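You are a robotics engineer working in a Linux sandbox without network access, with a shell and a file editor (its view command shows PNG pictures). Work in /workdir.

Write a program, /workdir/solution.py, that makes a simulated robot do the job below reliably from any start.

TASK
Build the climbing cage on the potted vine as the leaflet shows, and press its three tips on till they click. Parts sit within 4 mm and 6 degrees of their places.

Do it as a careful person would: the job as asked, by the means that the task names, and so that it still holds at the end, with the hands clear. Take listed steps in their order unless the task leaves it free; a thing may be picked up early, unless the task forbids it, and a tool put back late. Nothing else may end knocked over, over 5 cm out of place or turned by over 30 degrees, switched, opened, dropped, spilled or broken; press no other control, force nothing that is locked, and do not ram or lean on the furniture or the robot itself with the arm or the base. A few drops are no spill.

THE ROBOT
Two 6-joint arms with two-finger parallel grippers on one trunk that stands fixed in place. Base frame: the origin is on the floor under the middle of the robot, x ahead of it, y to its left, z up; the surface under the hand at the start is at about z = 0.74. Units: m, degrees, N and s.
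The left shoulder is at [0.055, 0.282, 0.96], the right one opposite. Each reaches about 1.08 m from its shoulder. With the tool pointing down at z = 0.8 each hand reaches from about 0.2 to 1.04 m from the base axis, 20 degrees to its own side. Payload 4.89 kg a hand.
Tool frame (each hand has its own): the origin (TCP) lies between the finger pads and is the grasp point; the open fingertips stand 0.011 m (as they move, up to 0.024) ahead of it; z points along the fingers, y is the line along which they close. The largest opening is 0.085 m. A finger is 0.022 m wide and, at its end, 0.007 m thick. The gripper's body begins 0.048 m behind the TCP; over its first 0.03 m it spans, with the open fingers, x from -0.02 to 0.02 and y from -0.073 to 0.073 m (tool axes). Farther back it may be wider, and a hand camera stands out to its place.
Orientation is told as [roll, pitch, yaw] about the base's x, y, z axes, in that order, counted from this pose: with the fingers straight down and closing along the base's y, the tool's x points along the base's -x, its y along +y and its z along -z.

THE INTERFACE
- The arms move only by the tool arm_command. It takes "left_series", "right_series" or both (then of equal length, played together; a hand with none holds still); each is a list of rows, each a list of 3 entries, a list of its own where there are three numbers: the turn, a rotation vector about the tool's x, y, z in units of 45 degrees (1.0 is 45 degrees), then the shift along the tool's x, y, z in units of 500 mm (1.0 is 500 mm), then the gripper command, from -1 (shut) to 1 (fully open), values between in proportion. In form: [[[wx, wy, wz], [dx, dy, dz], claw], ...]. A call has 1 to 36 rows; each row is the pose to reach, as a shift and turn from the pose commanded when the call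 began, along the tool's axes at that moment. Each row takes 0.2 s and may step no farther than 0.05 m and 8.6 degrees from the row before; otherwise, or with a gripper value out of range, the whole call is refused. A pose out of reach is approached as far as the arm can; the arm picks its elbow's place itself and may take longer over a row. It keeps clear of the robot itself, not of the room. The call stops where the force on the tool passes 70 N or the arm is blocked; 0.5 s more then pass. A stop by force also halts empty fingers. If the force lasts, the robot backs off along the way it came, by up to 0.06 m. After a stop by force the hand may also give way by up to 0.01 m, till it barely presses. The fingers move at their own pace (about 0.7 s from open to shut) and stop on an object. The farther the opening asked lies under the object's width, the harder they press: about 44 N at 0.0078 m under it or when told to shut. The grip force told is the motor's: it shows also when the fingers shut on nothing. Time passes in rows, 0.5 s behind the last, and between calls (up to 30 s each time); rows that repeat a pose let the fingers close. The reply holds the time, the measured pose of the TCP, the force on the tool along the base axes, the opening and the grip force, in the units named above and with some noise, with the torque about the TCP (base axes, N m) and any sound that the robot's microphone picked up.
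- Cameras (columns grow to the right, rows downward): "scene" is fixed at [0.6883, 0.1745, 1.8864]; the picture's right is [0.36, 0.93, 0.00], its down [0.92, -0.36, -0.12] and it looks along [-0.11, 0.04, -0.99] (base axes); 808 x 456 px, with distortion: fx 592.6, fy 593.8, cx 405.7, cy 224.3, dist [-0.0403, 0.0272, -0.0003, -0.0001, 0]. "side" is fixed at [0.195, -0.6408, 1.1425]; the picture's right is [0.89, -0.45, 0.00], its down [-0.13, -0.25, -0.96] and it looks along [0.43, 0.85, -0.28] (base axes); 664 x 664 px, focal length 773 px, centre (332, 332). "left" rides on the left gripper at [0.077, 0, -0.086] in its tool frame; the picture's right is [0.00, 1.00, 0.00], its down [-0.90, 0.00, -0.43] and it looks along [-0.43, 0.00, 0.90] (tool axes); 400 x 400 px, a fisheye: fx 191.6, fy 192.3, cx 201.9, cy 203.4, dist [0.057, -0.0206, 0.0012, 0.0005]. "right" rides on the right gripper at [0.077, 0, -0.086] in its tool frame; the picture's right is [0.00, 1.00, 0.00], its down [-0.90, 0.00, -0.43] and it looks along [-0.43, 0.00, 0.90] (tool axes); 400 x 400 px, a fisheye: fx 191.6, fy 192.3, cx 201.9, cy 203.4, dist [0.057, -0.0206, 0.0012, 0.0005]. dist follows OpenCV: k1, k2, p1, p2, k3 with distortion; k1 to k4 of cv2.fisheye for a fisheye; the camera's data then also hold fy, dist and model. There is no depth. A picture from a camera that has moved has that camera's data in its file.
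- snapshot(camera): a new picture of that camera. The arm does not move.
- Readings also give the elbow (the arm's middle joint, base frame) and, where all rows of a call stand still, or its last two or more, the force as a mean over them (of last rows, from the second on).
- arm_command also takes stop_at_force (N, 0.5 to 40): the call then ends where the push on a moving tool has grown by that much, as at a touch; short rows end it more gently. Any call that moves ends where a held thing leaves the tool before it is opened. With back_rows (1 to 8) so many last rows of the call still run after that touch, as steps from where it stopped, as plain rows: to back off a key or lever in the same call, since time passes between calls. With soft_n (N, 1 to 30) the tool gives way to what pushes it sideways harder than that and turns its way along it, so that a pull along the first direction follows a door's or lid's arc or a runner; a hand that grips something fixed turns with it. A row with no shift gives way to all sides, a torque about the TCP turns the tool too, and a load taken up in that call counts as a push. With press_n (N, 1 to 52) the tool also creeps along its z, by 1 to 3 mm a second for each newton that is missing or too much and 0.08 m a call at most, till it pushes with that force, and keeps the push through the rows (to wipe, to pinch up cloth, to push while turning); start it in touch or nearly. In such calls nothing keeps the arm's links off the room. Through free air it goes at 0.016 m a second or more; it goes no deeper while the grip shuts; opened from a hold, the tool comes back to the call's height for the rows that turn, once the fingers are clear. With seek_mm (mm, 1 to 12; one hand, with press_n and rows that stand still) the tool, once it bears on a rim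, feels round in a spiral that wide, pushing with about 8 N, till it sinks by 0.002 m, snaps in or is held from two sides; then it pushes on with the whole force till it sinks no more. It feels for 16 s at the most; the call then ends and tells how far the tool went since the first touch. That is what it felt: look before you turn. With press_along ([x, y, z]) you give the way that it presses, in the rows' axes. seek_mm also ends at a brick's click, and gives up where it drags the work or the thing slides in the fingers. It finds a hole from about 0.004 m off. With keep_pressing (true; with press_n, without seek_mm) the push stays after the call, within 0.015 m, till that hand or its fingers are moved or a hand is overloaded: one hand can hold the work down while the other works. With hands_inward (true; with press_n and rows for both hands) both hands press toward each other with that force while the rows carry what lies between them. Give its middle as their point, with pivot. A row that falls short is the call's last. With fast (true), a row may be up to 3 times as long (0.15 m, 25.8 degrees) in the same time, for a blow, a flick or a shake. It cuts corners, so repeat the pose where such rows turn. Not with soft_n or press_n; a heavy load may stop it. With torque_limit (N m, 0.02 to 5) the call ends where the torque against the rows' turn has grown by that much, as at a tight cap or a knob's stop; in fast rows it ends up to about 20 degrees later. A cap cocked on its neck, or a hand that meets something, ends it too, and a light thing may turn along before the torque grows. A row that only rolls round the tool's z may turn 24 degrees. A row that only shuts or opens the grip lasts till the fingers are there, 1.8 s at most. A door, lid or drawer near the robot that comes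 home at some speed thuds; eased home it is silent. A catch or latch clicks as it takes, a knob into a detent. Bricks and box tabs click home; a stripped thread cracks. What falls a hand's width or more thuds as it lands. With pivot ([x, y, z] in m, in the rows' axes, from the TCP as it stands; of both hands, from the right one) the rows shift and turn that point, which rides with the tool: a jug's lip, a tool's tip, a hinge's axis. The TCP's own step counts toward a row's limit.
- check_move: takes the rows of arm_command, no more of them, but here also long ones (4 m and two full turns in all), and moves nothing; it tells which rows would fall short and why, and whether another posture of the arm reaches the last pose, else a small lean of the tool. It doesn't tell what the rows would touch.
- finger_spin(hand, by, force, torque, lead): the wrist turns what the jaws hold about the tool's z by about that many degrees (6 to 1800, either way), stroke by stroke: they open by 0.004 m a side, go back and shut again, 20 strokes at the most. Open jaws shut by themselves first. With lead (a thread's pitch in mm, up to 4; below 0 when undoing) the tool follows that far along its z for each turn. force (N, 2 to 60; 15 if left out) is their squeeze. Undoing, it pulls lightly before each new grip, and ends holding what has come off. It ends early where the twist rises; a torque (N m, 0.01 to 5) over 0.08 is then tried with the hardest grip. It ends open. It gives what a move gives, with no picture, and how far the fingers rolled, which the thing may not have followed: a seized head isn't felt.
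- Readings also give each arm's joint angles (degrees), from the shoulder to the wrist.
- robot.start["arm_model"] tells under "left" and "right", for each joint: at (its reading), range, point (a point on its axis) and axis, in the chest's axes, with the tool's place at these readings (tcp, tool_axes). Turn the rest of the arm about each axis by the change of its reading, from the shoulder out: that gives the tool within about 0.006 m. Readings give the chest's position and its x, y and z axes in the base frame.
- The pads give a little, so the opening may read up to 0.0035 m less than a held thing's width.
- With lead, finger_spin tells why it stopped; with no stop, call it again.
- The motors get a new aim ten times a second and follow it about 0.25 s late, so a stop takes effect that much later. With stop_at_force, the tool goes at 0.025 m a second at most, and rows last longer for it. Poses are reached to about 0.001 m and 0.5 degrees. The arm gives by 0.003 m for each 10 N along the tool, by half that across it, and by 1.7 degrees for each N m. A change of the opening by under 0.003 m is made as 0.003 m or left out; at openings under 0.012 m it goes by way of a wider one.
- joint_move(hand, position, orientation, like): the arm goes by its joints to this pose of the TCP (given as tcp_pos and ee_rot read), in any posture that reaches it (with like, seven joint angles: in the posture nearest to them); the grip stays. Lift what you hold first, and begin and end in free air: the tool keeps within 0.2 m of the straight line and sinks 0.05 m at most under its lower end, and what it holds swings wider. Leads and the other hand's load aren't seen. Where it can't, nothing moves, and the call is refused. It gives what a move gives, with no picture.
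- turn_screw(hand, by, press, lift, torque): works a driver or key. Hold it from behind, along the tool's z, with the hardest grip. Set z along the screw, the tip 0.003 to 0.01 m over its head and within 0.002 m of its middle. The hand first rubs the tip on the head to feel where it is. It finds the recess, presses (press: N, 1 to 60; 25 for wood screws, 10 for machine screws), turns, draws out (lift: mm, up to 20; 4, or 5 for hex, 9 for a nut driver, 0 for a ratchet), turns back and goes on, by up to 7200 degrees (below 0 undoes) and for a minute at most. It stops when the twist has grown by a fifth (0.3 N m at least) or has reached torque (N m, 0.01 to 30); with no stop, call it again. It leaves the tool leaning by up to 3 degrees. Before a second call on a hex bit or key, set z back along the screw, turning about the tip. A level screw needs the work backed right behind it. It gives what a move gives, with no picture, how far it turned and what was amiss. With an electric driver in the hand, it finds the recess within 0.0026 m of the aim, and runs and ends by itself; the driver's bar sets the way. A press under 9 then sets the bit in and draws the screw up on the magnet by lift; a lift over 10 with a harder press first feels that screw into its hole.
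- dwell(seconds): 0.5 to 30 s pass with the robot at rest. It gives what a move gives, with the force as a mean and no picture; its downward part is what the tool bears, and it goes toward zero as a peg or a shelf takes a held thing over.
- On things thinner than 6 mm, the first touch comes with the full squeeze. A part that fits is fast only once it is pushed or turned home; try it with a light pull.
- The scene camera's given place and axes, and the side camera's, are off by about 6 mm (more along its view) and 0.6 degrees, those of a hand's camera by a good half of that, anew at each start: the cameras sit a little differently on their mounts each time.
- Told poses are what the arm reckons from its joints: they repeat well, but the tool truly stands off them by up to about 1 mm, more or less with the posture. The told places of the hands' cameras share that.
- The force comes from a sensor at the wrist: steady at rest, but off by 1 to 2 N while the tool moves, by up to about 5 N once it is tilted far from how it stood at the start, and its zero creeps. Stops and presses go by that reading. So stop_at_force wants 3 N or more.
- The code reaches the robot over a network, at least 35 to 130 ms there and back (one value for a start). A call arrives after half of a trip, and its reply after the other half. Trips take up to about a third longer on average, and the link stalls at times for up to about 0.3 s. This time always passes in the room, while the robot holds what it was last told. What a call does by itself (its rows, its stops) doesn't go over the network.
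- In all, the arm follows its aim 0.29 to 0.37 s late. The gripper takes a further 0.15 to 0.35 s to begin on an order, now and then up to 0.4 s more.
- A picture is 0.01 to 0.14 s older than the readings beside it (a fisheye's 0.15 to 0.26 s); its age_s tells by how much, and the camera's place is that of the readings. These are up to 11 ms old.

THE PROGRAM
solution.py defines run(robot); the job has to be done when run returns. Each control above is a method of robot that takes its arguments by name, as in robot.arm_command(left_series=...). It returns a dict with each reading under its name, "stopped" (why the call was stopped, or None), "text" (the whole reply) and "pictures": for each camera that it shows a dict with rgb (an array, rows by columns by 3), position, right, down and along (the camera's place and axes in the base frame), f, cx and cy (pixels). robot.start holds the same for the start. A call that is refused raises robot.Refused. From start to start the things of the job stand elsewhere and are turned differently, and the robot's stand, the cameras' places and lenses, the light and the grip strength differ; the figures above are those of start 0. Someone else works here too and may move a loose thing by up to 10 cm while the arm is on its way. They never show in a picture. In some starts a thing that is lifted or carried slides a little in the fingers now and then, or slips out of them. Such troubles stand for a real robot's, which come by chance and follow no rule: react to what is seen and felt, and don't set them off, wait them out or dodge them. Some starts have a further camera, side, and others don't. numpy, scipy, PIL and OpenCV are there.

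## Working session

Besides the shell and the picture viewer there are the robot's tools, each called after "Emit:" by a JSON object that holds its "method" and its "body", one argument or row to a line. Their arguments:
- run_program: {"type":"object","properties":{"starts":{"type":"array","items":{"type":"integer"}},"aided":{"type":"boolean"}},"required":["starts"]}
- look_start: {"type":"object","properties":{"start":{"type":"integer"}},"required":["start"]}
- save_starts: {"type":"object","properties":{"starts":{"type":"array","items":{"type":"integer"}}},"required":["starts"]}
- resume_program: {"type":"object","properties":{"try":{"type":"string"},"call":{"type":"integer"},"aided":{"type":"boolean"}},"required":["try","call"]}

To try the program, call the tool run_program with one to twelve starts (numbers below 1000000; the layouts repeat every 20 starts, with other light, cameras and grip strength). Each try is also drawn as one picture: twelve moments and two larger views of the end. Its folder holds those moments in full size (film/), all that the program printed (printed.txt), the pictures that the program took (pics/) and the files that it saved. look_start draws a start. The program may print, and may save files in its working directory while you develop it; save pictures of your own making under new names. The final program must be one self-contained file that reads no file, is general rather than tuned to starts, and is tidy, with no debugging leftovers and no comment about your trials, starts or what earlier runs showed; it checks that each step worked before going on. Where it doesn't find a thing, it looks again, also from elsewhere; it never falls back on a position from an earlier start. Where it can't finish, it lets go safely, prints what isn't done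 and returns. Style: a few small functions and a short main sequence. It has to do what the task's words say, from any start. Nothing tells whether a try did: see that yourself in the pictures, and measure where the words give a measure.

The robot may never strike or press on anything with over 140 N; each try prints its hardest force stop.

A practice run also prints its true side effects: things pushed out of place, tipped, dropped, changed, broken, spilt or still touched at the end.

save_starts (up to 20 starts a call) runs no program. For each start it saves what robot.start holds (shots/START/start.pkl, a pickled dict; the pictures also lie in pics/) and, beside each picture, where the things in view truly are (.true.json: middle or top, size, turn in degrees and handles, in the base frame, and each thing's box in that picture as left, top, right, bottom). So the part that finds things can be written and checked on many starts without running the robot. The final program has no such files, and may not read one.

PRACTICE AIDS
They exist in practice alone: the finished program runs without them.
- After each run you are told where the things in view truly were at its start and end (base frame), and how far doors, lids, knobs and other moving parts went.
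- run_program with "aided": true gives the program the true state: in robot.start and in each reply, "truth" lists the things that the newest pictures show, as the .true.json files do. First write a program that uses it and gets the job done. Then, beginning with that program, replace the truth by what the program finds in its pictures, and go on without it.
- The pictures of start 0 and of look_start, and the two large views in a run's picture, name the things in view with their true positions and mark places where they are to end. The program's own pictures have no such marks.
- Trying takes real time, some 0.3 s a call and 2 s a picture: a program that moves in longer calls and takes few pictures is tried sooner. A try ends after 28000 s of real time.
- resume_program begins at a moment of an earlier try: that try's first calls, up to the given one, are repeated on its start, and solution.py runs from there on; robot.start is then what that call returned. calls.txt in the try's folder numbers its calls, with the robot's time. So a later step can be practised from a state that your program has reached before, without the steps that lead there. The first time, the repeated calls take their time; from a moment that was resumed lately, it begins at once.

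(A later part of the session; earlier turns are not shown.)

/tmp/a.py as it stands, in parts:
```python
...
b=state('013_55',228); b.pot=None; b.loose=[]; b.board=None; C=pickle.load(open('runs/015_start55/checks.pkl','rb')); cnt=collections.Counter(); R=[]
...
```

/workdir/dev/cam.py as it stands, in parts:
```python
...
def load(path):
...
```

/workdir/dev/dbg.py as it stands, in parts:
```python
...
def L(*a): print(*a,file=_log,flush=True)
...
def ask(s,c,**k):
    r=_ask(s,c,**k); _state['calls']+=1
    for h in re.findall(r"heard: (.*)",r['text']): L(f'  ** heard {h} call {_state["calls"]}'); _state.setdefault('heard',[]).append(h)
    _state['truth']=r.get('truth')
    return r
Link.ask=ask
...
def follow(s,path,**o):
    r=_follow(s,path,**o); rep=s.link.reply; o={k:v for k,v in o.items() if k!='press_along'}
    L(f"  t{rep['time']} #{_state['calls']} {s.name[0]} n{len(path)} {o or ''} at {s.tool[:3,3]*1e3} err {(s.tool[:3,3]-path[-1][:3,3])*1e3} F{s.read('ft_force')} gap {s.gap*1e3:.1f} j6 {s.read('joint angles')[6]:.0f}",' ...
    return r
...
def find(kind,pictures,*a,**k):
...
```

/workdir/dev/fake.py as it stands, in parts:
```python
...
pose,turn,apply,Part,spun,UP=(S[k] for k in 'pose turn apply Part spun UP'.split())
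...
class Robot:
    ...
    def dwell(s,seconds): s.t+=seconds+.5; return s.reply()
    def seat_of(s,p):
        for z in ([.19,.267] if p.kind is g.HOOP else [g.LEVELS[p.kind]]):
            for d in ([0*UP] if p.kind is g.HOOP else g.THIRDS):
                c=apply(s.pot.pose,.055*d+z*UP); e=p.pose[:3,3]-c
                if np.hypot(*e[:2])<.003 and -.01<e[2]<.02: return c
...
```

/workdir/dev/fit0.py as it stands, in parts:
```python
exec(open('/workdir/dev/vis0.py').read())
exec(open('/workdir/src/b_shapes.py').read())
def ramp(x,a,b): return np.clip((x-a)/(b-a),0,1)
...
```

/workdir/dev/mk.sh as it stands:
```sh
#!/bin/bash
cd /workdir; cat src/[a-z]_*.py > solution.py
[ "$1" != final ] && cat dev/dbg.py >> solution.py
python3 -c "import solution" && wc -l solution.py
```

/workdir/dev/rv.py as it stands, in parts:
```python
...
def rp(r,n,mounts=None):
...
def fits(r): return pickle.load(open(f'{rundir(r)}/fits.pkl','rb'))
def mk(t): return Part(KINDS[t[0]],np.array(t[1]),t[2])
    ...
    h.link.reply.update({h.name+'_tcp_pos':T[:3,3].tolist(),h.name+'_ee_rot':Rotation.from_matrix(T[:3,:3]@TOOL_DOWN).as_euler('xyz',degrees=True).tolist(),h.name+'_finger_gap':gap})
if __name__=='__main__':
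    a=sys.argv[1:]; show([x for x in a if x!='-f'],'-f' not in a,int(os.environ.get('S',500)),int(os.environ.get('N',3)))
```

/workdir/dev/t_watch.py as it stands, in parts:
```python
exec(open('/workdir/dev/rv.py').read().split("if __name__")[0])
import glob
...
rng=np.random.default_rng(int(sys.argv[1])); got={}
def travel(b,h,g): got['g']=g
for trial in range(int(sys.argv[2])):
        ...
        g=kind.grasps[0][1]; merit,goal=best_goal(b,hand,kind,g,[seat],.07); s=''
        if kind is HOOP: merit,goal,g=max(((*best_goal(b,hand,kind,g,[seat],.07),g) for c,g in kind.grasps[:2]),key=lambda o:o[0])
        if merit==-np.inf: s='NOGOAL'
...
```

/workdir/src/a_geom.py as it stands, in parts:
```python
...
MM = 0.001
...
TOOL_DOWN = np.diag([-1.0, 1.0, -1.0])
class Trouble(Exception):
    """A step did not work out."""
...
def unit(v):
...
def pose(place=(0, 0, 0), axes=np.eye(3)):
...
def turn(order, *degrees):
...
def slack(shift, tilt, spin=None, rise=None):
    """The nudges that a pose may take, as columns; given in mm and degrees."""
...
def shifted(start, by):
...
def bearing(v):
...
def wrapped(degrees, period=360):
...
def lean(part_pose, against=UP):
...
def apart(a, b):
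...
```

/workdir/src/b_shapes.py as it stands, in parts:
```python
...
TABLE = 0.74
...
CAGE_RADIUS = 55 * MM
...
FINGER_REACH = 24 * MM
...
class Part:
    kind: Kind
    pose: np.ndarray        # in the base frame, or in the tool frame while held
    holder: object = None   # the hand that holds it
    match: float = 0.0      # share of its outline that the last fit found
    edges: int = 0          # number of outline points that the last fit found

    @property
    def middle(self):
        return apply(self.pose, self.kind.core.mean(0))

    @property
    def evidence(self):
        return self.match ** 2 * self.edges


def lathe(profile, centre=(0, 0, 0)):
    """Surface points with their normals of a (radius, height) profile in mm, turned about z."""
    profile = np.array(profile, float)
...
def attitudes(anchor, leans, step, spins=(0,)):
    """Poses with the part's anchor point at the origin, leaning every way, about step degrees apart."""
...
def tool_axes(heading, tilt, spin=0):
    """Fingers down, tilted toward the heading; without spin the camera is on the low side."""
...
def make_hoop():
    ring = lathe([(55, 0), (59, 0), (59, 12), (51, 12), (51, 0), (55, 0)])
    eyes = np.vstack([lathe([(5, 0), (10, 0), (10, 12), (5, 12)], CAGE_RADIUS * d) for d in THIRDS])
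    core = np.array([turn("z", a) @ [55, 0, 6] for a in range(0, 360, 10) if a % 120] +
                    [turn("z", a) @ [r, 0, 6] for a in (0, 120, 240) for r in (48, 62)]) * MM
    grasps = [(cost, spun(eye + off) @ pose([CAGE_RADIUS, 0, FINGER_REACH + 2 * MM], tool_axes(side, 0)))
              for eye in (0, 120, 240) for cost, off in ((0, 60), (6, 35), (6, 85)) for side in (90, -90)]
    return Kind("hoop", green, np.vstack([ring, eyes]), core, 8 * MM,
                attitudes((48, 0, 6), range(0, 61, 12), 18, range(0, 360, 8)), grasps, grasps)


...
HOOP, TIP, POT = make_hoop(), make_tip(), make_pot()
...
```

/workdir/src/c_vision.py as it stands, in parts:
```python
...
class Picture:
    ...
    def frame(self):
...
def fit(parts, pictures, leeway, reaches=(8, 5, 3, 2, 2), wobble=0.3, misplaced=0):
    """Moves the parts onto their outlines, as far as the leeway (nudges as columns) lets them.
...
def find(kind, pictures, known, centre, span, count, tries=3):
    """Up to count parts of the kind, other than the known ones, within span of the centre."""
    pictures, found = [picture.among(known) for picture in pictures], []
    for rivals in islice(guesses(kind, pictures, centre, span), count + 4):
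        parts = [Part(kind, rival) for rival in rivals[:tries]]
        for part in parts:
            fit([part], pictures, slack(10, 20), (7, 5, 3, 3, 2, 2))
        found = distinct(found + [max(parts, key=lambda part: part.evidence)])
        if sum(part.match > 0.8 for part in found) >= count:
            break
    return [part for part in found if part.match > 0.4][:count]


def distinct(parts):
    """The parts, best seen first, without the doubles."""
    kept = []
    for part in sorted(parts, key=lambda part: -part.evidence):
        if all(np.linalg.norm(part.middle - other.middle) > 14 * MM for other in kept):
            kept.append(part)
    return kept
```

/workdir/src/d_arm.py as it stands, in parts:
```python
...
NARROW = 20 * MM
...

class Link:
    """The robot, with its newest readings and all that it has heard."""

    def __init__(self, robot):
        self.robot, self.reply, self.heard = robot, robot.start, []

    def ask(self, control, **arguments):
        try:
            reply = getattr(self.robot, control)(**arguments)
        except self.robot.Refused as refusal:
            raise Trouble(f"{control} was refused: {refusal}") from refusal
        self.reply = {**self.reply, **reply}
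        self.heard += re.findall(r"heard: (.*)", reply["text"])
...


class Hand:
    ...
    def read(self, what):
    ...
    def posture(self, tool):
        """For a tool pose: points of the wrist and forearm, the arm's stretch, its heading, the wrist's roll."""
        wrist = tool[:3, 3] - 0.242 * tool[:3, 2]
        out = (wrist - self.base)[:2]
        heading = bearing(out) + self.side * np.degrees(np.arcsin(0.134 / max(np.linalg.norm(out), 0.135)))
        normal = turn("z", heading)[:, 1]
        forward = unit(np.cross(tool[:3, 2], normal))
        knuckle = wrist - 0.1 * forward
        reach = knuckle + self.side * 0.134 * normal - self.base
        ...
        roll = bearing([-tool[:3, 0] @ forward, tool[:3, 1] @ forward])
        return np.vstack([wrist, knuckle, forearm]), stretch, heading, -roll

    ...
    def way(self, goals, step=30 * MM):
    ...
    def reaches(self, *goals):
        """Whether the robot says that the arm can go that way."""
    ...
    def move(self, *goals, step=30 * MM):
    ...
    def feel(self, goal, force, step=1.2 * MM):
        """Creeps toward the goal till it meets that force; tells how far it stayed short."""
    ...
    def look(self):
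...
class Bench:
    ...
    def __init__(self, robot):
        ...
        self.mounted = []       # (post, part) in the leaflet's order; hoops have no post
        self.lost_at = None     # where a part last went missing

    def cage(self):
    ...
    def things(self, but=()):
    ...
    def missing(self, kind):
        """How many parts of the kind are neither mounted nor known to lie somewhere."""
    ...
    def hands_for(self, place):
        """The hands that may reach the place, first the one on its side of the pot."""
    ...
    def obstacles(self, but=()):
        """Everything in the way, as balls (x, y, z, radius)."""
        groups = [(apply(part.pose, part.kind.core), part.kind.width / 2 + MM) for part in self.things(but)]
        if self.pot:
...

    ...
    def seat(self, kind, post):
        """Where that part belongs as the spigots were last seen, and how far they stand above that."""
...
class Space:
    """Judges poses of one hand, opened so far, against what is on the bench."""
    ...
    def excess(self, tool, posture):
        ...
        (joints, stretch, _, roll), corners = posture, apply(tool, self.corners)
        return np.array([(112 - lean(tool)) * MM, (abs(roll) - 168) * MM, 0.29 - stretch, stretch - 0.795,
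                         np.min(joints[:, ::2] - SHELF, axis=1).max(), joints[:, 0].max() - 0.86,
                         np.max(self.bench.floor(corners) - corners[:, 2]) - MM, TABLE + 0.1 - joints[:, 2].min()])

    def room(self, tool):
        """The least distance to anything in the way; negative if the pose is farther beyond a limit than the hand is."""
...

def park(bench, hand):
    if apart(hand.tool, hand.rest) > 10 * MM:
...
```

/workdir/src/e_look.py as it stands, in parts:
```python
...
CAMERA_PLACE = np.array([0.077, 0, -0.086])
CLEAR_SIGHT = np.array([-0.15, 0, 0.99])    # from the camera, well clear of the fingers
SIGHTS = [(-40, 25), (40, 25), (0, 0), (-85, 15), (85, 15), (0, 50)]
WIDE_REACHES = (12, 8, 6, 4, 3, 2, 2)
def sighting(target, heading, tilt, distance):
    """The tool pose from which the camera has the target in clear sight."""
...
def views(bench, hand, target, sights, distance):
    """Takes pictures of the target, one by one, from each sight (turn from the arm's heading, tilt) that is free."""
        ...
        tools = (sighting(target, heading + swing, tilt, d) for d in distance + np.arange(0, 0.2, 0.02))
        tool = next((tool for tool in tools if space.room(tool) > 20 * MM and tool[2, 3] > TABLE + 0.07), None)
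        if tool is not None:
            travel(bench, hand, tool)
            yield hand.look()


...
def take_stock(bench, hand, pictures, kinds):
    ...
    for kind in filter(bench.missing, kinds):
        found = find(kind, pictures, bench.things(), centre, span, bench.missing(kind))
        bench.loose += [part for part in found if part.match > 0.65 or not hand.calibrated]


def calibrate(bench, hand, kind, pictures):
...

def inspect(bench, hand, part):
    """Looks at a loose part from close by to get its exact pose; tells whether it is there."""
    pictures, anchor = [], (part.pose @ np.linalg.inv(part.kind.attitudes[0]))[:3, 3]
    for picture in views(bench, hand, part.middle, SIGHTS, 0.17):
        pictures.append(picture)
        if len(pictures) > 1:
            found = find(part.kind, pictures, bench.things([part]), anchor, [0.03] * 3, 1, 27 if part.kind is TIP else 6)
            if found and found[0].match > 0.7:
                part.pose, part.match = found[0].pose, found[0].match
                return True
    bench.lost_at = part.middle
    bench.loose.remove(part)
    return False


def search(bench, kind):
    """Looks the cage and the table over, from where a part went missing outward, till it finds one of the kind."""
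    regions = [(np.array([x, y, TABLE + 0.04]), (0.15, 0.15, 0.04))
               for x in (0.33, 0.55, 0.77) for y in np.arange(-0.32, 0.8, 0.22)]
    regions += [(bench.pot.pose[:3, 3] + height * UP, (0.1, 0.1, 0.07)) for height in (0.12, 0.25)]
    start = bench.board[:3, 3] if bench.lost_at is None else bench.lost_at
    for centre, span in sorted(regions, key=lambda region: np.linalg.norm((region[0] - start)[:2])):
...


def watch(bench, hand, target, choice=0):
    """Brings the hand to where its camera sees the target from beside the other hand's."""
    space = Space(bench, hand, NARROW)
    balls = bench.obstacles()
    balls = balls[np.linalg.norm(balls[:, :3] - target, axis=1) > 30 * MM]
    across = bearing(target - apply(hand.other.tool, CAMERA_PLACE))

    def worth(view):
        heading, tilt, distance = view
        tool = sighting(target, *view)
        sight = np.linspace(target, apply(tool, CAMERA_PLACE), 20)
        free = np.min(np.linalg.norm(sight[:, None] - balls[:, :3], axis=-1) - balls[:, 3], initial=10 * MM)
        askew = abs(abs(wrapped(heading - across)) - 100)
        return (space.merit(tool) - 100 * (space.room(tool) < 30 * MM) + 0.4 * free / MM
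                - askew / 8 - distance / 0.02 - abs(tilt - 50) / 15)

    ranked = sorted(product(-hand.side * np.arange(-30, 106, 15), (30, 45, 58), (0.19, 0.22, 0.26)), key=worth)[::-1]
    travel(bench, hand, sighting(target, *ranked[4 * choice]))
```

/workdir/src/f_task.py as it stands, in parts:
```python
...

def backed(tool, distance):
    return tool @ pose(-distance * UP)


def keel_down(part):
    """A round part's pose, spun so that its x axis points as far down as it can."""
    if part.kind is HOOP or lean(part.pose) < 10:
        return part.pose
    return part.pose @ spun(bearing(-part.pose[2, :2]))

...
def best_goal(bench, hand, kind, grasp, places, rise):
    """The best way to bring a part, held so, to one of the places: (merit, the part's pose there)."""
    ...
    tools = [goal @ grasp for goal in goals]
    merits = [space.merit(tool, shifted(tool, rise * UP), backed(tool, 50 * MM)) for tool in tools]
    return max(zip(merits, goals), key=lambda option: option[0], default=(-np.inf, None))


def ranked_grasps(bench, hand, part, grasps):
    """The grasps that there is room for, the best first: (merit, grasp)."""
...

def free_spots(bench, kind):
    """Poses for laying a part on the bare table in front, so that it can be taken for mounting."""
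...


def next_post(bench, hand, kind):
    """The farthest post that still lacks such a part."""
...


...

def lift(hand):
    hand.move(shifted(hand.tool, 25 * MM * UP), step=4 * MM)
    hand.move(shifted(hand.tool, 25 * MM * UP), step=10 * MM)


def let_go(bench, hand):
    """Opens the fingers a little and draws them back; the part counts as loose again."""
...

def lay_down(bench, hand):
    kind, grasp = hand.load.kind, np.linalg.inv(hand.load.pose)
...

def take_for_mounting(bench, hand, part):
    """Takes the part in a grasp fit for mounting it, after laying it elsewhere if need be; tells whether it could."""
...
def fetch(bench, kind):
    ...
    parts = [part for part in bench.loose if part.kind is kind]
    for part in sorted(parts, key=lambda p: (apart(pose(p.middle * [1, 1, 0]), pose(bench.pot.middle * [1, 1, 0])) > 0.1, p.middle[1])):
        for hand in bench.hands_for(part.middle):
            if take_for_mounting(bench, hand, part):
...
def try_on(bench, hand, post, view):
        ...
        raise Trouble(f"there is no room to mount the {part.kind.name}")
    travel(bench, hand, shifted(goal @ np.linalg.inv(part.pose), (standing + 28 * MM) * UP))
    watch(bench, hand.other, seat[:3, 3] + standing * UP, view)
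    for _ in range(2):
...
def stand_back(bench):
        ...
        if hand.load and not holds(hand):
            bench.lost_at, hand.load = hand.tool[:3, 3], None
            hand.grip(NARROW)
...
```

```bash
cd /workdir; grep "#18[4-8] \|#2\(49\|50\|6[3-9]\|7[0-4]\) " runs/013_start41/log.txt | cut -c1-200; cat >> /tmp/a.py <<'E'
print()
for name,To,path,t in C:
    if 'other arm' in t:
        h=b.hands[name=='right']; i=int(re.search(r'\d+',t).group())-1; T=path[i]; j,st,hd,roll=h.posture(T)
        print(name,To[:3,3],T[:3,3],'tilt',round(180-lean(T)),bearing(T[:,2]).round(),'wrist',j[0],st.round(2),hd.round(),roll.round(),t[:200])
E
python3 /tmp/a.py | tail -4
```

```text
  t331.3 #184 l n3  at [527.9 314.  825.1] err [-0.7 -0.1 -0.2] F[ 0.8  0.  -0.8] gap 8.8 j6 -31 
== try_on #184 left
  t335.1 #185 l n14  at [ 577.5  115.5 1011.6] err [ 0.6 -0.6 -0.5] F[ 0.2  1.2 -0.1] gap 8.8 j6 4 
  t340.2 #186 r n30  at [ 301.6   65.  1120.9] err [-166.8 -137.4   40. ] F[ 0.9 -0.4  2. ] gap 20.4 j6 75 
  t342.3 #187 l n7  at [ 576.9  115.9 1037. ] err [-0.6 -0.1  0.5] F[ 0.4  0.5 -0.5] gap 8.8 j6 4 
  t343.6 #188 l n3  at [ 576.8  115.8 1061.8] err [-0.1 -0.1 -0.2] F[ 0.8  0.2 -0.9] gap 8.8 j6 4 
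== check_pot #188 right
  t445.7 #249 l n16  at [ 575.5  116.4 1012.5] err [-0.9 -0.2  0.2] F[ 1.1  0.9 -0.4] gap 8.4 j6 4 
  t450.9 #250 r n30  at [ 302.    65.9 1118.2] err [-166.6 -136.6   37. ] F[ 1.3 -0.2  2.6] gap 20.4 j6 75 
  t478.4 #263 r n20  at [ 398.9 -329.3 1079.4] err [-1.1  0.7 -0.6] F[0.7 0.4 0.1] gap 20.4 j6 -8 
== try_on #263 left
  t482.2 #264 l n15  at [ 574.7  116.6 1013.2] err [-1.3 -0.1  1. ] F[ 0.3  1.6 -0.7] gap 8.4 j6 5 
  t486.5 #265 r n17  at [ 465.3  169.8 1083.5] err [ 1.4 -0.4  2.4] F[ 0.6 -0.3  3.1] gap 20.4 j6 42 
  t490.1 #269 l n5  at [575.9 117.6 992.1] err [-0.2 -0.2 -0.2] F[0.9 0.8 0.1] gap 8.4 j6 4 
  t493.1 #273 l n3  at [576.8 117.4 987.7] err [ 0.5 -0.4 -0.2] F[0.4 0.1 0.3] gap 8.4 j6 4 
  t498.4 #274 l n28 {'stop_at_force': 5} at [576.3 117.7 965.3] err [-0.  -0.1 10.4] F[0.8 0.  0.5] gap 8.4 j6 4 
right [ 0.56 -0.02  1.05] [0.44 0.01 1.18] tilt 39 -15.0 wrist [0.29 0.05 1.36] 0.56 49.0 -56.0 right hand would fall short: row 12, 13, 14 (row 12: the arm would meet the other arm; short by 0.024 m and 3.0 degrees; no clear posture reaches the last pose from here; it does with the tool turned 
right [ 0.56 -0.02  1.05] [0.41 0.08 1.16] tilt 58 -15.0 wrist [0.21 0.13 1.29] 0.55 61.0 -65.0 right hand would fall short: row 14 (row 14: the arm would meet the other arm; short by 0.024 m and 3.0 degrees; no clear posture reaches the last pose from here; it does with the tool turned by [4.0,
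right [ 0.56 -0.02  1.05] [0.44 0.01 1.18] tilt 42 0.0 wrist [0.28 0.01 1.36] 0.52 47.0 -39.0 right hand would fall short: row 12, 13 (row 12: the arm would meet the other arm; short by 0.01 m and 1.0 degrees; no clear posture reaches the last pose from here; it does with the tool turned by [7
left [0.45 0.25 1.06] [0.35 0.38 1.16] tilt 54 -45.0 wrist [0.21 0.52 1.3 ] 0.41 82.0 -139.0 left hand would fall short: row 14, 15 (row 14: the arm would meet the other arm; short by 0.004 m and 2.0 degrees; no clear posture reaches the last pose from here; it does with the tool turned by [-
```

```bash
cd /workdir; cat > dev/t_twin.py <<'E'
exec(open('/workdir/dev/rv.py').read().split("if __name__")[0])
for d in sys.argv[1:]:
    r=d.split('/')[-1].replace('start',''); out=[]
    for i,f in enumerate(fits(r)):
        if f['before'] is None and len(f['parts'])==1 and f['parts'][0][0]=='tip' and len(f['pics'])==2:
            P=[rp(r,n,f['mounts']) for n in f['pics']]; a=mk(f['parts'][0]); fit([a],P,slack(1,1),(2,))
            t=Part(TIP,a.pose@pose(2*TIP.core.mean(0),turn('y',180))@pose([0,0,.002])); fit([t],P,slack(10,20),(5,3,3,2,2))
            ang=[np.degrees(np.arccos(abs(unit(a.middle-p.frame[:3,3])@a.pose[:3,2]))) for p in P]
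            out.append(f"[{i} l{lean(a.pose):.0f} m{a.match:.2f} r{t.evidence/a.evidence:.2f} a{max(ang):.0f}]")
    print(r,*out,flush=True)
E
(python3 dev/t_twin.py runs/013_start{17,54,58,40,43,51} runs/012_start{13,16} > /tmp/c1 &  python3 dev/t_twin.py runs/013_start{41,42,45,46} runs/012_start{19,32}  > /tmp/c2; wait); cat /tmp/c1 /tmp/c2; grep -h "tip\* " runs/013_start{17,54,58,40,51,42,45,46}/log.txt | grep -o "m[01]\.[0-9]*/[0-9]* moved" | sort | awk '{print substr($1,2,4)}' | uniq -c | head -12 | tr '\n' ' '
```

```text
013_17 [55 l62 m0.99 r0.27 a85] [56 l62 m1.00 r0.24 a85] [61 l87 m1.00 r0.37 a82] [63 l88 m0.99 r0.27 a83] [68 l78 m1.00 r0.49 a82]
013_54 [55 l89 m1.00 r0.30 a84] [60 l89 m0.98 r0.25 a70] [65 l87 m0.95 r0.31 a79]
013_58 [55 l90 m1.00 r0.43 a75] [61 l82 m1.00 r0.56 a71] [66 l90 m1.00 r0.32 a78]
013_40 [55 l92 m0.95 r0.31 a75] [60 l128 m0.97 r0.32 a84] [62 l92 m1.00 r0.36 a79] [67 l90 m1.00 r0.24 a72]
013_43 [54 l91 m0.93 r0.41 a73] [67 l89 m1.00 r0.34 a74] [76 l91 m0.99 r0.31 a83] [81 l45 m0.95 r0.97 a33]
013_51 [54 l126 m0.99 r0.24 a87] [56 l91 m1.00 r0.26 a80] [61 l90 m1.00 r0.29 a85] [71 l90 m1.00 r0.36 a85] [73 l87 m1.00 r0.25 a69]
012_13 [56 l89 m1.00 r0.46 a73] [61 l89 m1.00 r0.59 a64] [63 l85 m0.99 r0.37 a84] [68 l89 m1.00 r0.53 a65] [70 l85 m0.99 r0.40 a84]
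012_16 [57 l88 m0.90 r0.30 a72] [59 l90 m1.00 r0.39 a71] [64 l89 m1.00 r0.41 a72] [69 l91 m1.00 r0.29 a86]
013_41 [98 l91 m1.00 r0.36 a70] [104 l56 m1.00 r0.19 a87] [109 l90 m1.00 r0.53 a70] [111 l94 m1.00 r0.51 a67] [124 l95 m0.97 r0.64 a88] [125 l81 m0.97 r0.51 a89] [137 l97 m0.96 r0.57 a86] [138 l94 m0.99 r0.59 a77] [150 l101 m0.96 r0.71 a82] [151 l92 m1.00 r0.56 a79] [163 l82 m1.00 r0.71 a88] [164 l101 m0.98 r0.59 a83]
013_42 [55 l89 m1.00 r0.36 a81] [61 l89 m0.97 r0.40 a68] [66 l89 m1.00 r0.42 a76] [68 l90 m1.00 r0.32 a78]
013_45 [71 l88 m1.00 r0.33 a84] [73 l91 m1.00 r0.46 a70] [78 l89 m1.00 r0.31 a77] [83 l90 m1.00 r0.30 a77]
013_46 [58 l91 m0.98 r0.36 a78] [60 l87 m1.00 r0.39 a84] [81 l90 m1.00 r0.38 a71] [86 l2 m1.00 r0.99 a37]
012_19 [61 l89 m1.00 r0.34 a70] [66 l89 m1.00 r0.48 a68] [71 l89 m1.00 r0.31 a67]
012_32 [66 l135 m0.99 r0.33 a72] [68 l90 m1.00 r0.33 a70] [73 l91 m0.98 r0.39 a87] [78 l105 m0.87 r0.39 a76] [80 l89 m1.00 r0.37 a69]
      1 0.78       1 0.91       3 0.92       1 0.93       1 0.94       4 0.95       7 0.96       1 0.97       4 0.98      10 0.99      19 1.00 
```

```bash
cd /workdir; python3 - <<'E'
def sub(f,a,b):
    s=open(f).read(); assert s.count(a)==1,(f,a,s.count(a)); open(f,'w').write(s.replace(a,b))
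def cut(f,a,z,b):
    s=open(f).read(); i=s.index(a); j=s.index(z,i) if z else len(s); open(f,'w').write(s[:i]+b+s[j:])
B,C,D,E,F=[f'src/{n}.py' for n in 'b_shapes c_vision d_arm e_look f_task'.split()]
sub(B,'''    edges: int = 0          # number of outline points that the last fit found

    @property
    def middle(self):
        return apply(self.pose, self.kind.core.mean(0))
''','''    edges: int = 0          # number of outline points that the last fit found
    either_way: bool = False  # it fits the pictures about as well end for end

    @property
    def core(self):
        return apply(self.pose, self.kind.core)

    @property
    def middle(self):
        return self.core.mean(0)
''')
sub(B,'''    def evidence(self):
        return self.match ** 2 * self.edges
''','''    def evidence(self):
        return self.match ** 2 * self.edges

    def overlaps(self, other):
        return np.linalg.norm(self.core[:, None] - other.core, axis=-1).min() < 7 * MM
''')
sub(C,'''        found = distinct(found + [max(parts, key=lambda part: part.evidence)])
''','''        best = max(parts, key=lambda part: part.evidence)
        best.either_way = any(p.evidence > 0.8 * best.evidence and lean(p.pose, best.pose[:3, 2]) > 90 for p in parts)
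        found = distinct(found + [best])
''')
sub(C,"if all(np.linalg.norm(part.middle - other.middle) > 14 * MM for other in kept):","if not any(map(part.overlaps, kept)):")
sub(D,"        self.lost_at = None     # where a part last went missing\n","        self.left_at = None     # where a part was last laid down or lost\n        self.phantoms = []      # parts that a closer look did not bear out\n")
sub(D,"groups = [(apply(part.pose, part.kind.core), part.kind.width / 2 + MM)","groups = [(part.core, part.kind.width / 2 + MM)")
sub(D,'''        return np.array([(112 - lean(tool)) * MM, (abs(roll) - 168) * MM, 0.29 - stretch, stretch - 0.795,
''','''        return np.array([(112 - lean(tool)) * MM, (abs(roll) - 168) * MM, 0.29 - stretch, stretch - 0.795,
                         0.24 - np.linalg.norm(joints[0, :2] - self.hand.base[:2]),
''')
cut(D,'def travel(','def park(','''def routes(hand, goal):
    """Ways to the goal, as lists of poses: fairly straight at first, then over the top and round the front."""
    start, (low, high) = hand.tool, sorted((hand.tool[2, 3], goal[2, 3]))
    line = hand.line(start, goal, 5 * MM)
    midway = line[(len(line) - 1) // 2]
    yield [shifted(midway, (high - midway[2, 3]) * UP), goal]
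    yield [goal]
    for back, height in product((0, 0.07, 0.15), np.arange(low + 0.04, max(1.19, low + 0.05), 0.04)):
        yield [shifted(end, [-back * (end[0, 3] > 0.38), 0, max(height - end[2, 3], 0)]) for end in (start, goal)] + [goal]


def free_route(bench, hand, goal):
    """A way to the goal that the arm can go with room to spare, more so away from its ends; or None."""
    space = Space(bench, hand, max(hand.opening, hand.gap * bool(hand.load)), load=hand.load)
    ends = [(end, 0.8 * space.room(end)) for end in (hand.tool, goal)]
    for spare, widening in ((15 * MM, 0.1), (5 * MM, 0)):
        for route in routes(hand, goal):
            if all(space.room(tool) >= min(spare, *(room + widening * apart(tool, end) for end, room in ends))
                   for tool in hand.way(route, 15 * MM)[::-1]) and hand.reaches(*route):
                return route
    return None


def arrive(bench, hand, goals):
    """Takes the hand to the first of the goals that it can get to; tells whether there was one."""
    route = next(filter(None, (free_route(bench, hand, goal) for goal in goals)), None)
    if route:
        hand.move(*route)
    return bool(route)


def travel(bench, hand, *goals):
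    if not arrive(bench, hand, goals):
        raise Trouble(f"there is no free way for the {hand.name} hand")


''')
sub(E,'''        tool = next((tool for tool in tools if space.room(tool) > 20 * MM and tool[2, 3] > TABLE + 0.07), None)
        if tool is not None:
            travel(bench, hand, tool)
            yield hand.look()
''','''        if arrive(bench, hand, (tool for tool in tools if space.room(tool) > 20 * MM and tool[2, 3] > TABLE + 0.07)):
            yield hand.look()
''')
sub(E,'''        found = find(kind, pictures, bench.things(), centre, span, bench.missing(kind))
        bench.loose += [part for part in found if part.match > 0.65 or not hand.calibrated]
''','''        found = find(kind, pictures, bench.things(), centre, span, bench.missing(kind))
        doubted = [part for part in found for phantom in bench.phantoms if apart(part.pose, phantom.pose) < 5 * MM]
        bench.loose += [part for part in found if part not in doubted and (part.match > 0.65 or not hand.calibrated)]
''')
cut(E,'def inspect(','def search(','''def inspect(bench, hand, part):
    """Looks at a loose part from close by to get its exact pose; tells whether it is there."""
    pictures, seen, anchor = [], [], (part.pose @ np.linalg.inv(part.kind.attitudes[0]))[:3, 3]
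    for picture in views(bench, hand, part.middle, SIGHTS, 0.17):
        pictures.append(picture)
        if len(pictures) > 1:
            found = find(part.kind, pictures, bench.things([part]), anchor, [0.03] * 3, 1, 27 if part.kind is TIP else 6)
            seen += [other for other in found if other.match > 0.7]
            if seen and not seen[-1].either_way:
                break
    if seen:
        part.pose, part.match = seen[-1].pose, seen[-1].match
    else:
        bench.left_at = part.middle
        bench.loose.remove(part)
        bench.phantoms.append(part)
    return bool(seen)


''')
sub(E,"start = bench.board[:3, 3] if bench.lost_at is None else bench.lost_at","start = bench.board[:3, 3] if bench.left_at is None else bench.left_at")
sub(E,"SIGHTS = [(-40, 25), (40, 25), (0, 0), (-85, 15), (85, 15), (0, 50)]","SIGHTS = [(-40, 25), (40, 25), (0, -10), (0, 50), (-85, 15), (85, 15)]")
cut(E,'def watch(',None,'''def watch(bench, hand, target, choice=0):
    """Brings the hand to where its camera sees the target from beside the other hand's."""
    space = Space(bench, hand, NARROW)
    balls = bench.obstacles()
    balls = balls[np.linalg.norm(balls[:, :3] - target, axis=1) > 30 * MM]
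    across = bearing(target - apply(hand.other.tool, CAMERA_PLACE))

    def worth(view):
        heading, tilt, distance = view
        tool = sighting(target, *view)
        sight = np.linspace(target, apply(tool, CAMERA_PLACE), 20)
        free = np.min(np.linalg.norm(sight[:, None] - balls[:, :3], axis=-1) - balls[:, 3], initial=10 * MM)
        askew = abs(abs(wrapped(heading - across)) - 100)
        crossed = hand.side * (wrist(tool) - wrist(hand.other.tool))[1] < 0.1
        return (space.merit(tool) - 100 * (space.room(tool) < 30 * MM) - 50 * crossed + 0.4 * free / MM
                - askew / 8 - distance / 0.02 - abs(tilt - 50) / 15)

    choices = product(-hand.side * np.arange(-30, 121, 15), (30, 45, 58), (0.19, 0.22, 0.26, 0.30))
    ranked = sorted(choices, key=worth, reverse=True)[4 * choice:][:12]
    travel(bench, hand, *(sighting(target, *view) for view in ranked))
''')
sub(D,'''        wrist = tool[:3, 3] - 0.242 * tool[:3, 2]
        out = (wrist - self.base)[:2]
''','''        out = (wrist(tool) - self.base)[:2]
''')
sub(D,"knuckle = wrist - 0.1 * forward","knuckle = wrist(tool) - 0.1 * forward")
sub(D,"np.vstack([wrist, knuckle, forearm])","np.vstack([wrist(tool), knuckle, forearm])")
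sub(D,'''class Link:''','''def backed(tool, distance):
    return tool @ pose(-distance * UP)


def wrist(tool):
    return tool[:3, 3] - 0.242 * tool[:3, 2]


class Link:''')
sub(F,'''def backed(tool, distance):
    return tool @ pose(-distance * UP)


''','')
sub(F,'''    merits = [space.merit(tool, shifted(tool, rise * UP), backed(tool, 50 * MM)) for tool in tools]
''','''    merits = [space.merit(tool, shifted(tool, rise * UP), backed(tool, 50 * MM))
              + 5 * hand.side * unit((wrist(tool) - bench.pot.middle)[:2])[1] for tool in tools]
''')
cut(F,'def free_spots(','def next_post(','''def bare_places(bench, kind):
    """Places on the table in front with room for a part of the kind."""
    balls, size = bench.obstacles(), np.ptp(kind.core, axis=0).max() / 2 + 55 * MM
    for x, across in product((0.40, 0.34), (0.27, 0.19, 0.35, 0.12, 0.43)):
        place = np.array([x, bench.pot.pose[1, 3] + (across if kind is HOOP else -across), 0])
        floor = bench.floor(place + np.outer([0, size], [1, 0, 0]))
        if np.linalg.norm(balls[:, :2] - place[:2], axis=1).min() > size and np.ptp(floor) < MM:
            yield place + floor[0] * UP


def free_spots(bench, kind):
    """Poses for laying a part down so that it can be taken for mounting."""
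    lying = np.eye(4) if kind is HOOP else pose(kind.width / 2 * UP, turn("y", 90)) @ pose(-kind.core.mean(0))
    spots = (pose(place) @ spun(heading) @ lying for place in bare_places(bench, kind) for heading in (0, -40, -80, 40))
    usable = (s for s in spots if ranked_grasps(bench, bench.hands_for(s[:3, 3])[0], Part(kind, s), kind.grasps))
    return [shifted(spot, 1.5 * MM * UP) for spot in islice(usable, 6)]


''')
cut(F,'def lift(','def let_go(','''def lift(hand):
    for step in (4 * MM, 10 * MM):
        hand.follow(hand.way([shifted(hand.tool, 25 * MM * UP)], step))


''')
cut(F,'def lay_down(','def take_for_mounting(','''def laying_poses(bench, hand):
    """Tool poses that have the held part just over the table: fit for taking it up again at first, then any."""
    kind, grasp = hand.load.kind, np.linalg.inv(hand.load.pose)
    spots = free_spots(bench, kind)
    for height in (0, 5 * MM, 15 * MM):
        merit, spot = best_goal(bench, hand, kind, grasp, [shifted(s, height * UP) for s in spots], 50 * MM)
        if merit > -np.inf:
            yield spot @ grasp
    ahead = max(FINGER_REACH, apply(hand.load.pose, kind.skin[:, :3])[:, 2].max())
    for place in bare_places(bench, kind):
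        yield pose(place + ahead * UP, TOOL_DOWN)


def lay_down(bench, hand):
    park(bench, hand.other)
    if not arrive(bench, hand, (shifted(tool, 30 * MM * UP) for tool in laying_poses(bench, hand))):
        raise Trouble(f"there is no room to lay the {hand.load.kind.name} down")
    hand.feel(shifted(hand.tool, -47 * MM * UP), 4)
    let_go(bench, hand)
    bench.left_at = bench.loose[-1].middle


''')
sub(F,'''    for part in sorted(parts, key=lambda p: (apart(pose(p.middle * [1, 1, 0]), pose(bench.pot.middle * [1, 1, 0])) > 0.1, p.middle[1])):
''','''    on_pot = [part for part in parts if np.linalg.norm((part.middle - bench.pot.middle)[:2]) < 0.07]
    for part in sorted(parts, key=lambda part: (part not in on_pot, part.middle[1])):
''')
sub(F,'''    travel(bench, hand, shifted(goal @ np.linalg.inv(part.pose), (standing + 28 * MM) * UP))
    watch(''','''    hover = shifted(goal @ np.linalg.inv(part.pose), (standing + 28 * MM) * UP)
    rise = max(bench.obstacles()[:, 2].max() - seat[2, 3] - standing, 0)
    travel(bench, hand, *(shifted(hover, share * rise * UP) for share in (1, 0.5, 0)))
    if hand.feel(hover, 5, 5 * MM) > 4 * MM:
        raise Trouble(f"something is in the way of the {part.kind.name}")
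    watch(''')
sub(F,"bench.lost_at, hand.load = hand.tool[:3, 3], None","bench.left_at, hand.load = hand.tool[:3, 3], None")
sub('dev/dbg.py',"""'|'+rep['stopped'][:140] if rep['stopped'] else '')""","""'|'+rep['stopped'][:140] if rep['stopped'] else '' if r else '|SHORT '+rep['text'][:200].replace('\\n',' '))""")
sub('dev/dbg.py',"""    _state['truth']=r.get('truth')
""","""    if c=='check_move':
        if 'fall short' in r['text']: L('  check:',re.sub(r'row [\\d, ]+','',r['text'])[:90])
    else: _state['truth']=r.get('truth')
""")
sub('dev/fake.py',"    def seat_of(","    def check_move(s,**k): assert 1<=len(list(k.values())[0])<=36; return {'text':'every row is in reach','stopped':None}\n    def seat_of(")
sub('dev/t_watch.py',"def travel(b,h,g): got['g']=g","def travel(b,h,g,*a): got['g']=g")
sub('dev/t_watch.py',"for c,g in kind.grasps[:2])","for c,g in kind.grasps[:6])")
E
grep -n "lost_at" src/*.py dev/*.py; dev/mk.sh;  (python3 dev/t_watch.py 1 14 > /tmp/w1 2>&1 & python3 dev/t_watch.py 2 14 > /tmp/w2 2>&1; wait); sort /tmp/w1 /tmp/w2
```

```text
1385 solution.py
0.43 0.19 115 140 145 100 120 165 120 100 90 90 105
0.43 0.27 125 155 140 91 120 120 150 91 105 105 165
0.44 0.23 162 132 117 98 150 120 135 98 105 105 105
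0.45 0.22 132 132 102 83 135 120 150 83 105 105 90
0.48 0.02 123 108 108 108 105 90 90 93 105 105 105
0.49 0.09 135 135 105 110 90 105 90 110 90 105 105
0.49 0.32 127 142 97 89 120 105 150 89 105 90 75
0.51 0.06 101 101 71 99 105 90 90 99 105 105 105
0.51 0.11 143 128 113 103 90 90 105 103 105 105 105
0.52 0.17 103 133 133 98 105 120 90 98 105 105 105
0.53 0.28 111 141 141 104 105 120 75 104 105 105 105
0.53 0.33 102 147 147 99 105 120 105 99 105 105 90
0.55 0.07 117 87 102 99 105 90 90 99 105 105 90
0.57 0.05 123 108 93 92 105 105 105 92 105 105 105
0.57 0.24 126 141 141 105 105 135 90 105 105 90 90
0.57 0.32 119 119 89 97 105 105 120 82 90 90 105
0.59 0.32 123 108 108 107 90 105 135 107 90 90 105
0.59 0.34 107 137 122 93 NOGOAL 105 90 93 90 105 105
0.60 0.04 105 105 90 81 90 105 90 81 105 105 105
0.60 0.21 133 133 103 97 105 90 105 97 90 105 90
0.64 0.20 108 138 93 98 105 105 105 98 105 105 105
0.64 0.35 NOGOAL 97 97 89 NOGOAL 90 105 74 90 90 105
0.66 0.04 103 88 103 102 105 105 105 102 105 105 105
0.68 0.22 110 110 110 85 90 105 105 55 90 105 90
0.70 0.15 111 96 81 NOGOAL 90 90 90 NOGOAL 105 105 105
0.71 0.23 109 94 94 NOGOAL NOGOAL 90 105 NOGOAL 90 90 105
0.74 0.11 111 96 111 NOGOAL NOGOAL 90 105 NOGOAL 75 105 105
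0.75 0.26 NOGOAL 95 110 NOGOAL NOGOAL NOGOAL 90 NOGOAL 90 90 105
```

```bash
cd /workdir; python3 - <<'E'
def sub(f,a,b):
    s=open(f).read(); assert s.count(a)==1,(f,a,s.count(a)); open(f,'w').write(s.replace(a,b))
sub('src/b_shapes.py','''    grasps = [(cost, spun(eye + off) @ pose([CAGE_RADIUS, 0, FINGER_REACH + 2 * MM], tool_axes(side, 0)))
              for eye in (0, 120, 240) for cost, off in ((0, 60), (6, 35), (6, 85)) for side in (90, -90)]
''','''    grasps = [(cost + tilt / 3, spun(eye + off) @ pose([CAGE_RADIUS, 0, (2 + tilt / 6) * MM], tool_axes(side, tilt))
               @ pose(-FINGER_REACH * UP))
              for (cost, off), eye, side, tilt in product(((0, 60), (6, 35), (6, 85)), (0, 120, 240), (90, -90), (0, 22))]
''')
sub('dev/t_watch.py',"for c,g in kind.grasps[:6])","for c,g in kind.grasps[:4])")
E
cat dev/t_grasp2.py; python3 dev/t_watch.py 2 14 | sort | tail -4
```

```text
exec(open('/workdir/dev/rv.py').read().split("if __name__")[0])
rng=np.random.default_rng(int(sys.argv[1])); rob=RH(); rob.start=pickle.load(open('shots/0/start.pkl','rb')); b=Bench(rob)
for h in b.hands: put(h,h.rest)
bad=0;N=0;t0=time.time()
while time.time()-t0<150:
    b.board=pose([rng.choice([.59,.59,.64,.69]),rng.uniform(-.17,.03),.749]); b.pot=Part(POT,pose(b.board[:3,3]+[rng.uniform(-.115,.015),rng.uniform(.2,.27),-.009])@spun(rng.uniform(0,120)))
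    b.mounted=[(None if k is HOOP else i%4,Part(k,np.eye(4))) for i,k in enumerate(LEAFLET[:8])]; b.straighten()
    c=np.r_[rng.uniform(-.125,.125,2),0]; yaw=rng.uniform(0,360); T=pose(b.board[:3,3]+c+.01*UP,turn('yz',90,yaw))@pose(-.014*UP)
    sk=apply(np.linalg.inv(b.board)@T,TIP.skin[:,:3]); on=(abs(sk[:,:2])<BOARD_HALF).all(1)
    if (abs(c[:2])<BOARD_HALF-.004).all():
        if min(np.hypot(sk[:,0]-x,sk[:,1]-y).min() for x in (0,.058) for y in (-.062,0,.062))<.008: continue
    elif on.any(): continue
    else: T=shifted(T,-.009*UP)
    p=Part(TIP,T); b.loose=[p]; N+=1
    g=ranked_grasps(b,b.hands[1],p,TIP.grasps) or ranked_grasps(b,b.hands[1],p,TIP.rough_grasps)
    if not g: bad+=1; print('none',c[:2]*1e3,round(yaw),'pot',(b.pot.pose[:2,3]-p.middle[:2])*1e3,'board',b.board[:2,3],'left:',len(ranked_grasps(b,b.hands[0],p,TIP.rough_grasps)))
print(bad,N)
0.64 0.20 108 138 93 98 105 105 105 98 105 105 105
0.64 0.35 NOGOAL 97 97 89 NOGOAL 90 105 74 90 90 105
0.66 0.04 103 88 103 103 105 105 105 103 105 105 105
0.71 0.23 109 94 94 97 NOGOAL 90 105 82 90 90 105
```

```bash
cd /workdir; for r in runs/012_start32 runs/013_start41 runs/013_start55 runs/009_start*; do grep -H -B3 "^  t.*left the tool" $r/log.txt | grep "  t" | cut -c1-150 | sed 's/runs.//;s/log.txt//' ; done; grep "== inspect.*tip" runs/013_start41/log.txt | tail -5 | head -2; grep -A200 "left the tool" runs/012_start32/log.txt | grep "== take" | head -1
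```

```text
012_start32/-  t537.8 #304 l n3  at [644.5 688.9 825.3] err [0.3 0.3 0. ] F[-0.5 -0.2 -1.2] gap 8.9 j6 -25 
012_start32/:  t540.9 #305 l n26  at [ 576.4  688.9 1020.3] err [-26.9 427.3 -68.9] F[-0.1 -0.6 -0.1] gap 0.0 j6 -29 |stopped in row 8 (le
013_start41/-  t343.6 #188 l n3  at [ 576.8  115.8 1061.8] err [-0.1 -0.1 -0.2] F[ 0.8  0.2 -0.9] gap 8.8 j6 4 
013_start41/:  t345.9 #189 l n15  at [ 482.9  325.5 1071.6] err [  82.9 -184.5   -8.4] F[ 0.7  0.1 -0.2] gap 0.0 j6 -12 |stopped in row 9 
013_start41/-  t1138.0 #617 r n3  at [407.6 -91.9 816.1] err [-0.8 -1.1  0.3] F[ 3.   1.3 -0.1] gap 21.2 j6 -6 
013_start41/:  t1140.3 #618 r n20  at [446.9  -6.  939. ] err [ -73.6 -155.5 -148.8] F[ 1.5 -0.4 -0.2] gap 0.0 j6 7 |stopped in row 9 (rig
013_start55/-  t335.3 #183 l n3  at [ 560.3  -16.7 1061.8] err [-0.1  0.   0.2] F[ 0.3  1.5 -0.3] gap 8.3 j6 24 
013_start55/:  t339.2 #184 l n19  at [ 422.1  439.7 1078.4] err [ 22.1 -70.3  -1.6] F[0.6 0.7 0.4] gap 0.0 j6 -26 |stopped in row 17 (left
009_start4/:  t235.7 #123 r n34  at [ 424.3 -300.7  942.3] err [ -0.    0.1 158.9] F[2.  1.5 1.5] gap 0.0 j6 -15 |stopped in row 7 (right 
009_start6/:  t835.8 #454 r n25  at [ 461.6  -34.6 1043.1] err [ 57.6 265.3 245.9] F[ 0.8 -0.3 -0.6] gap 0.0 j6 19 |stopped in row 7 (righ
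== inspect #724 right tip [506.  184.6 752.8] lean 96.9/-69 m0.97/85
== inspect #773 left tip [507.6 183.9 749.5] lean 82.7/-75 m0.94/84
== take #355 left hoop [584.7 636.6 748.9] lean 8.7/127 m0.87/864
```

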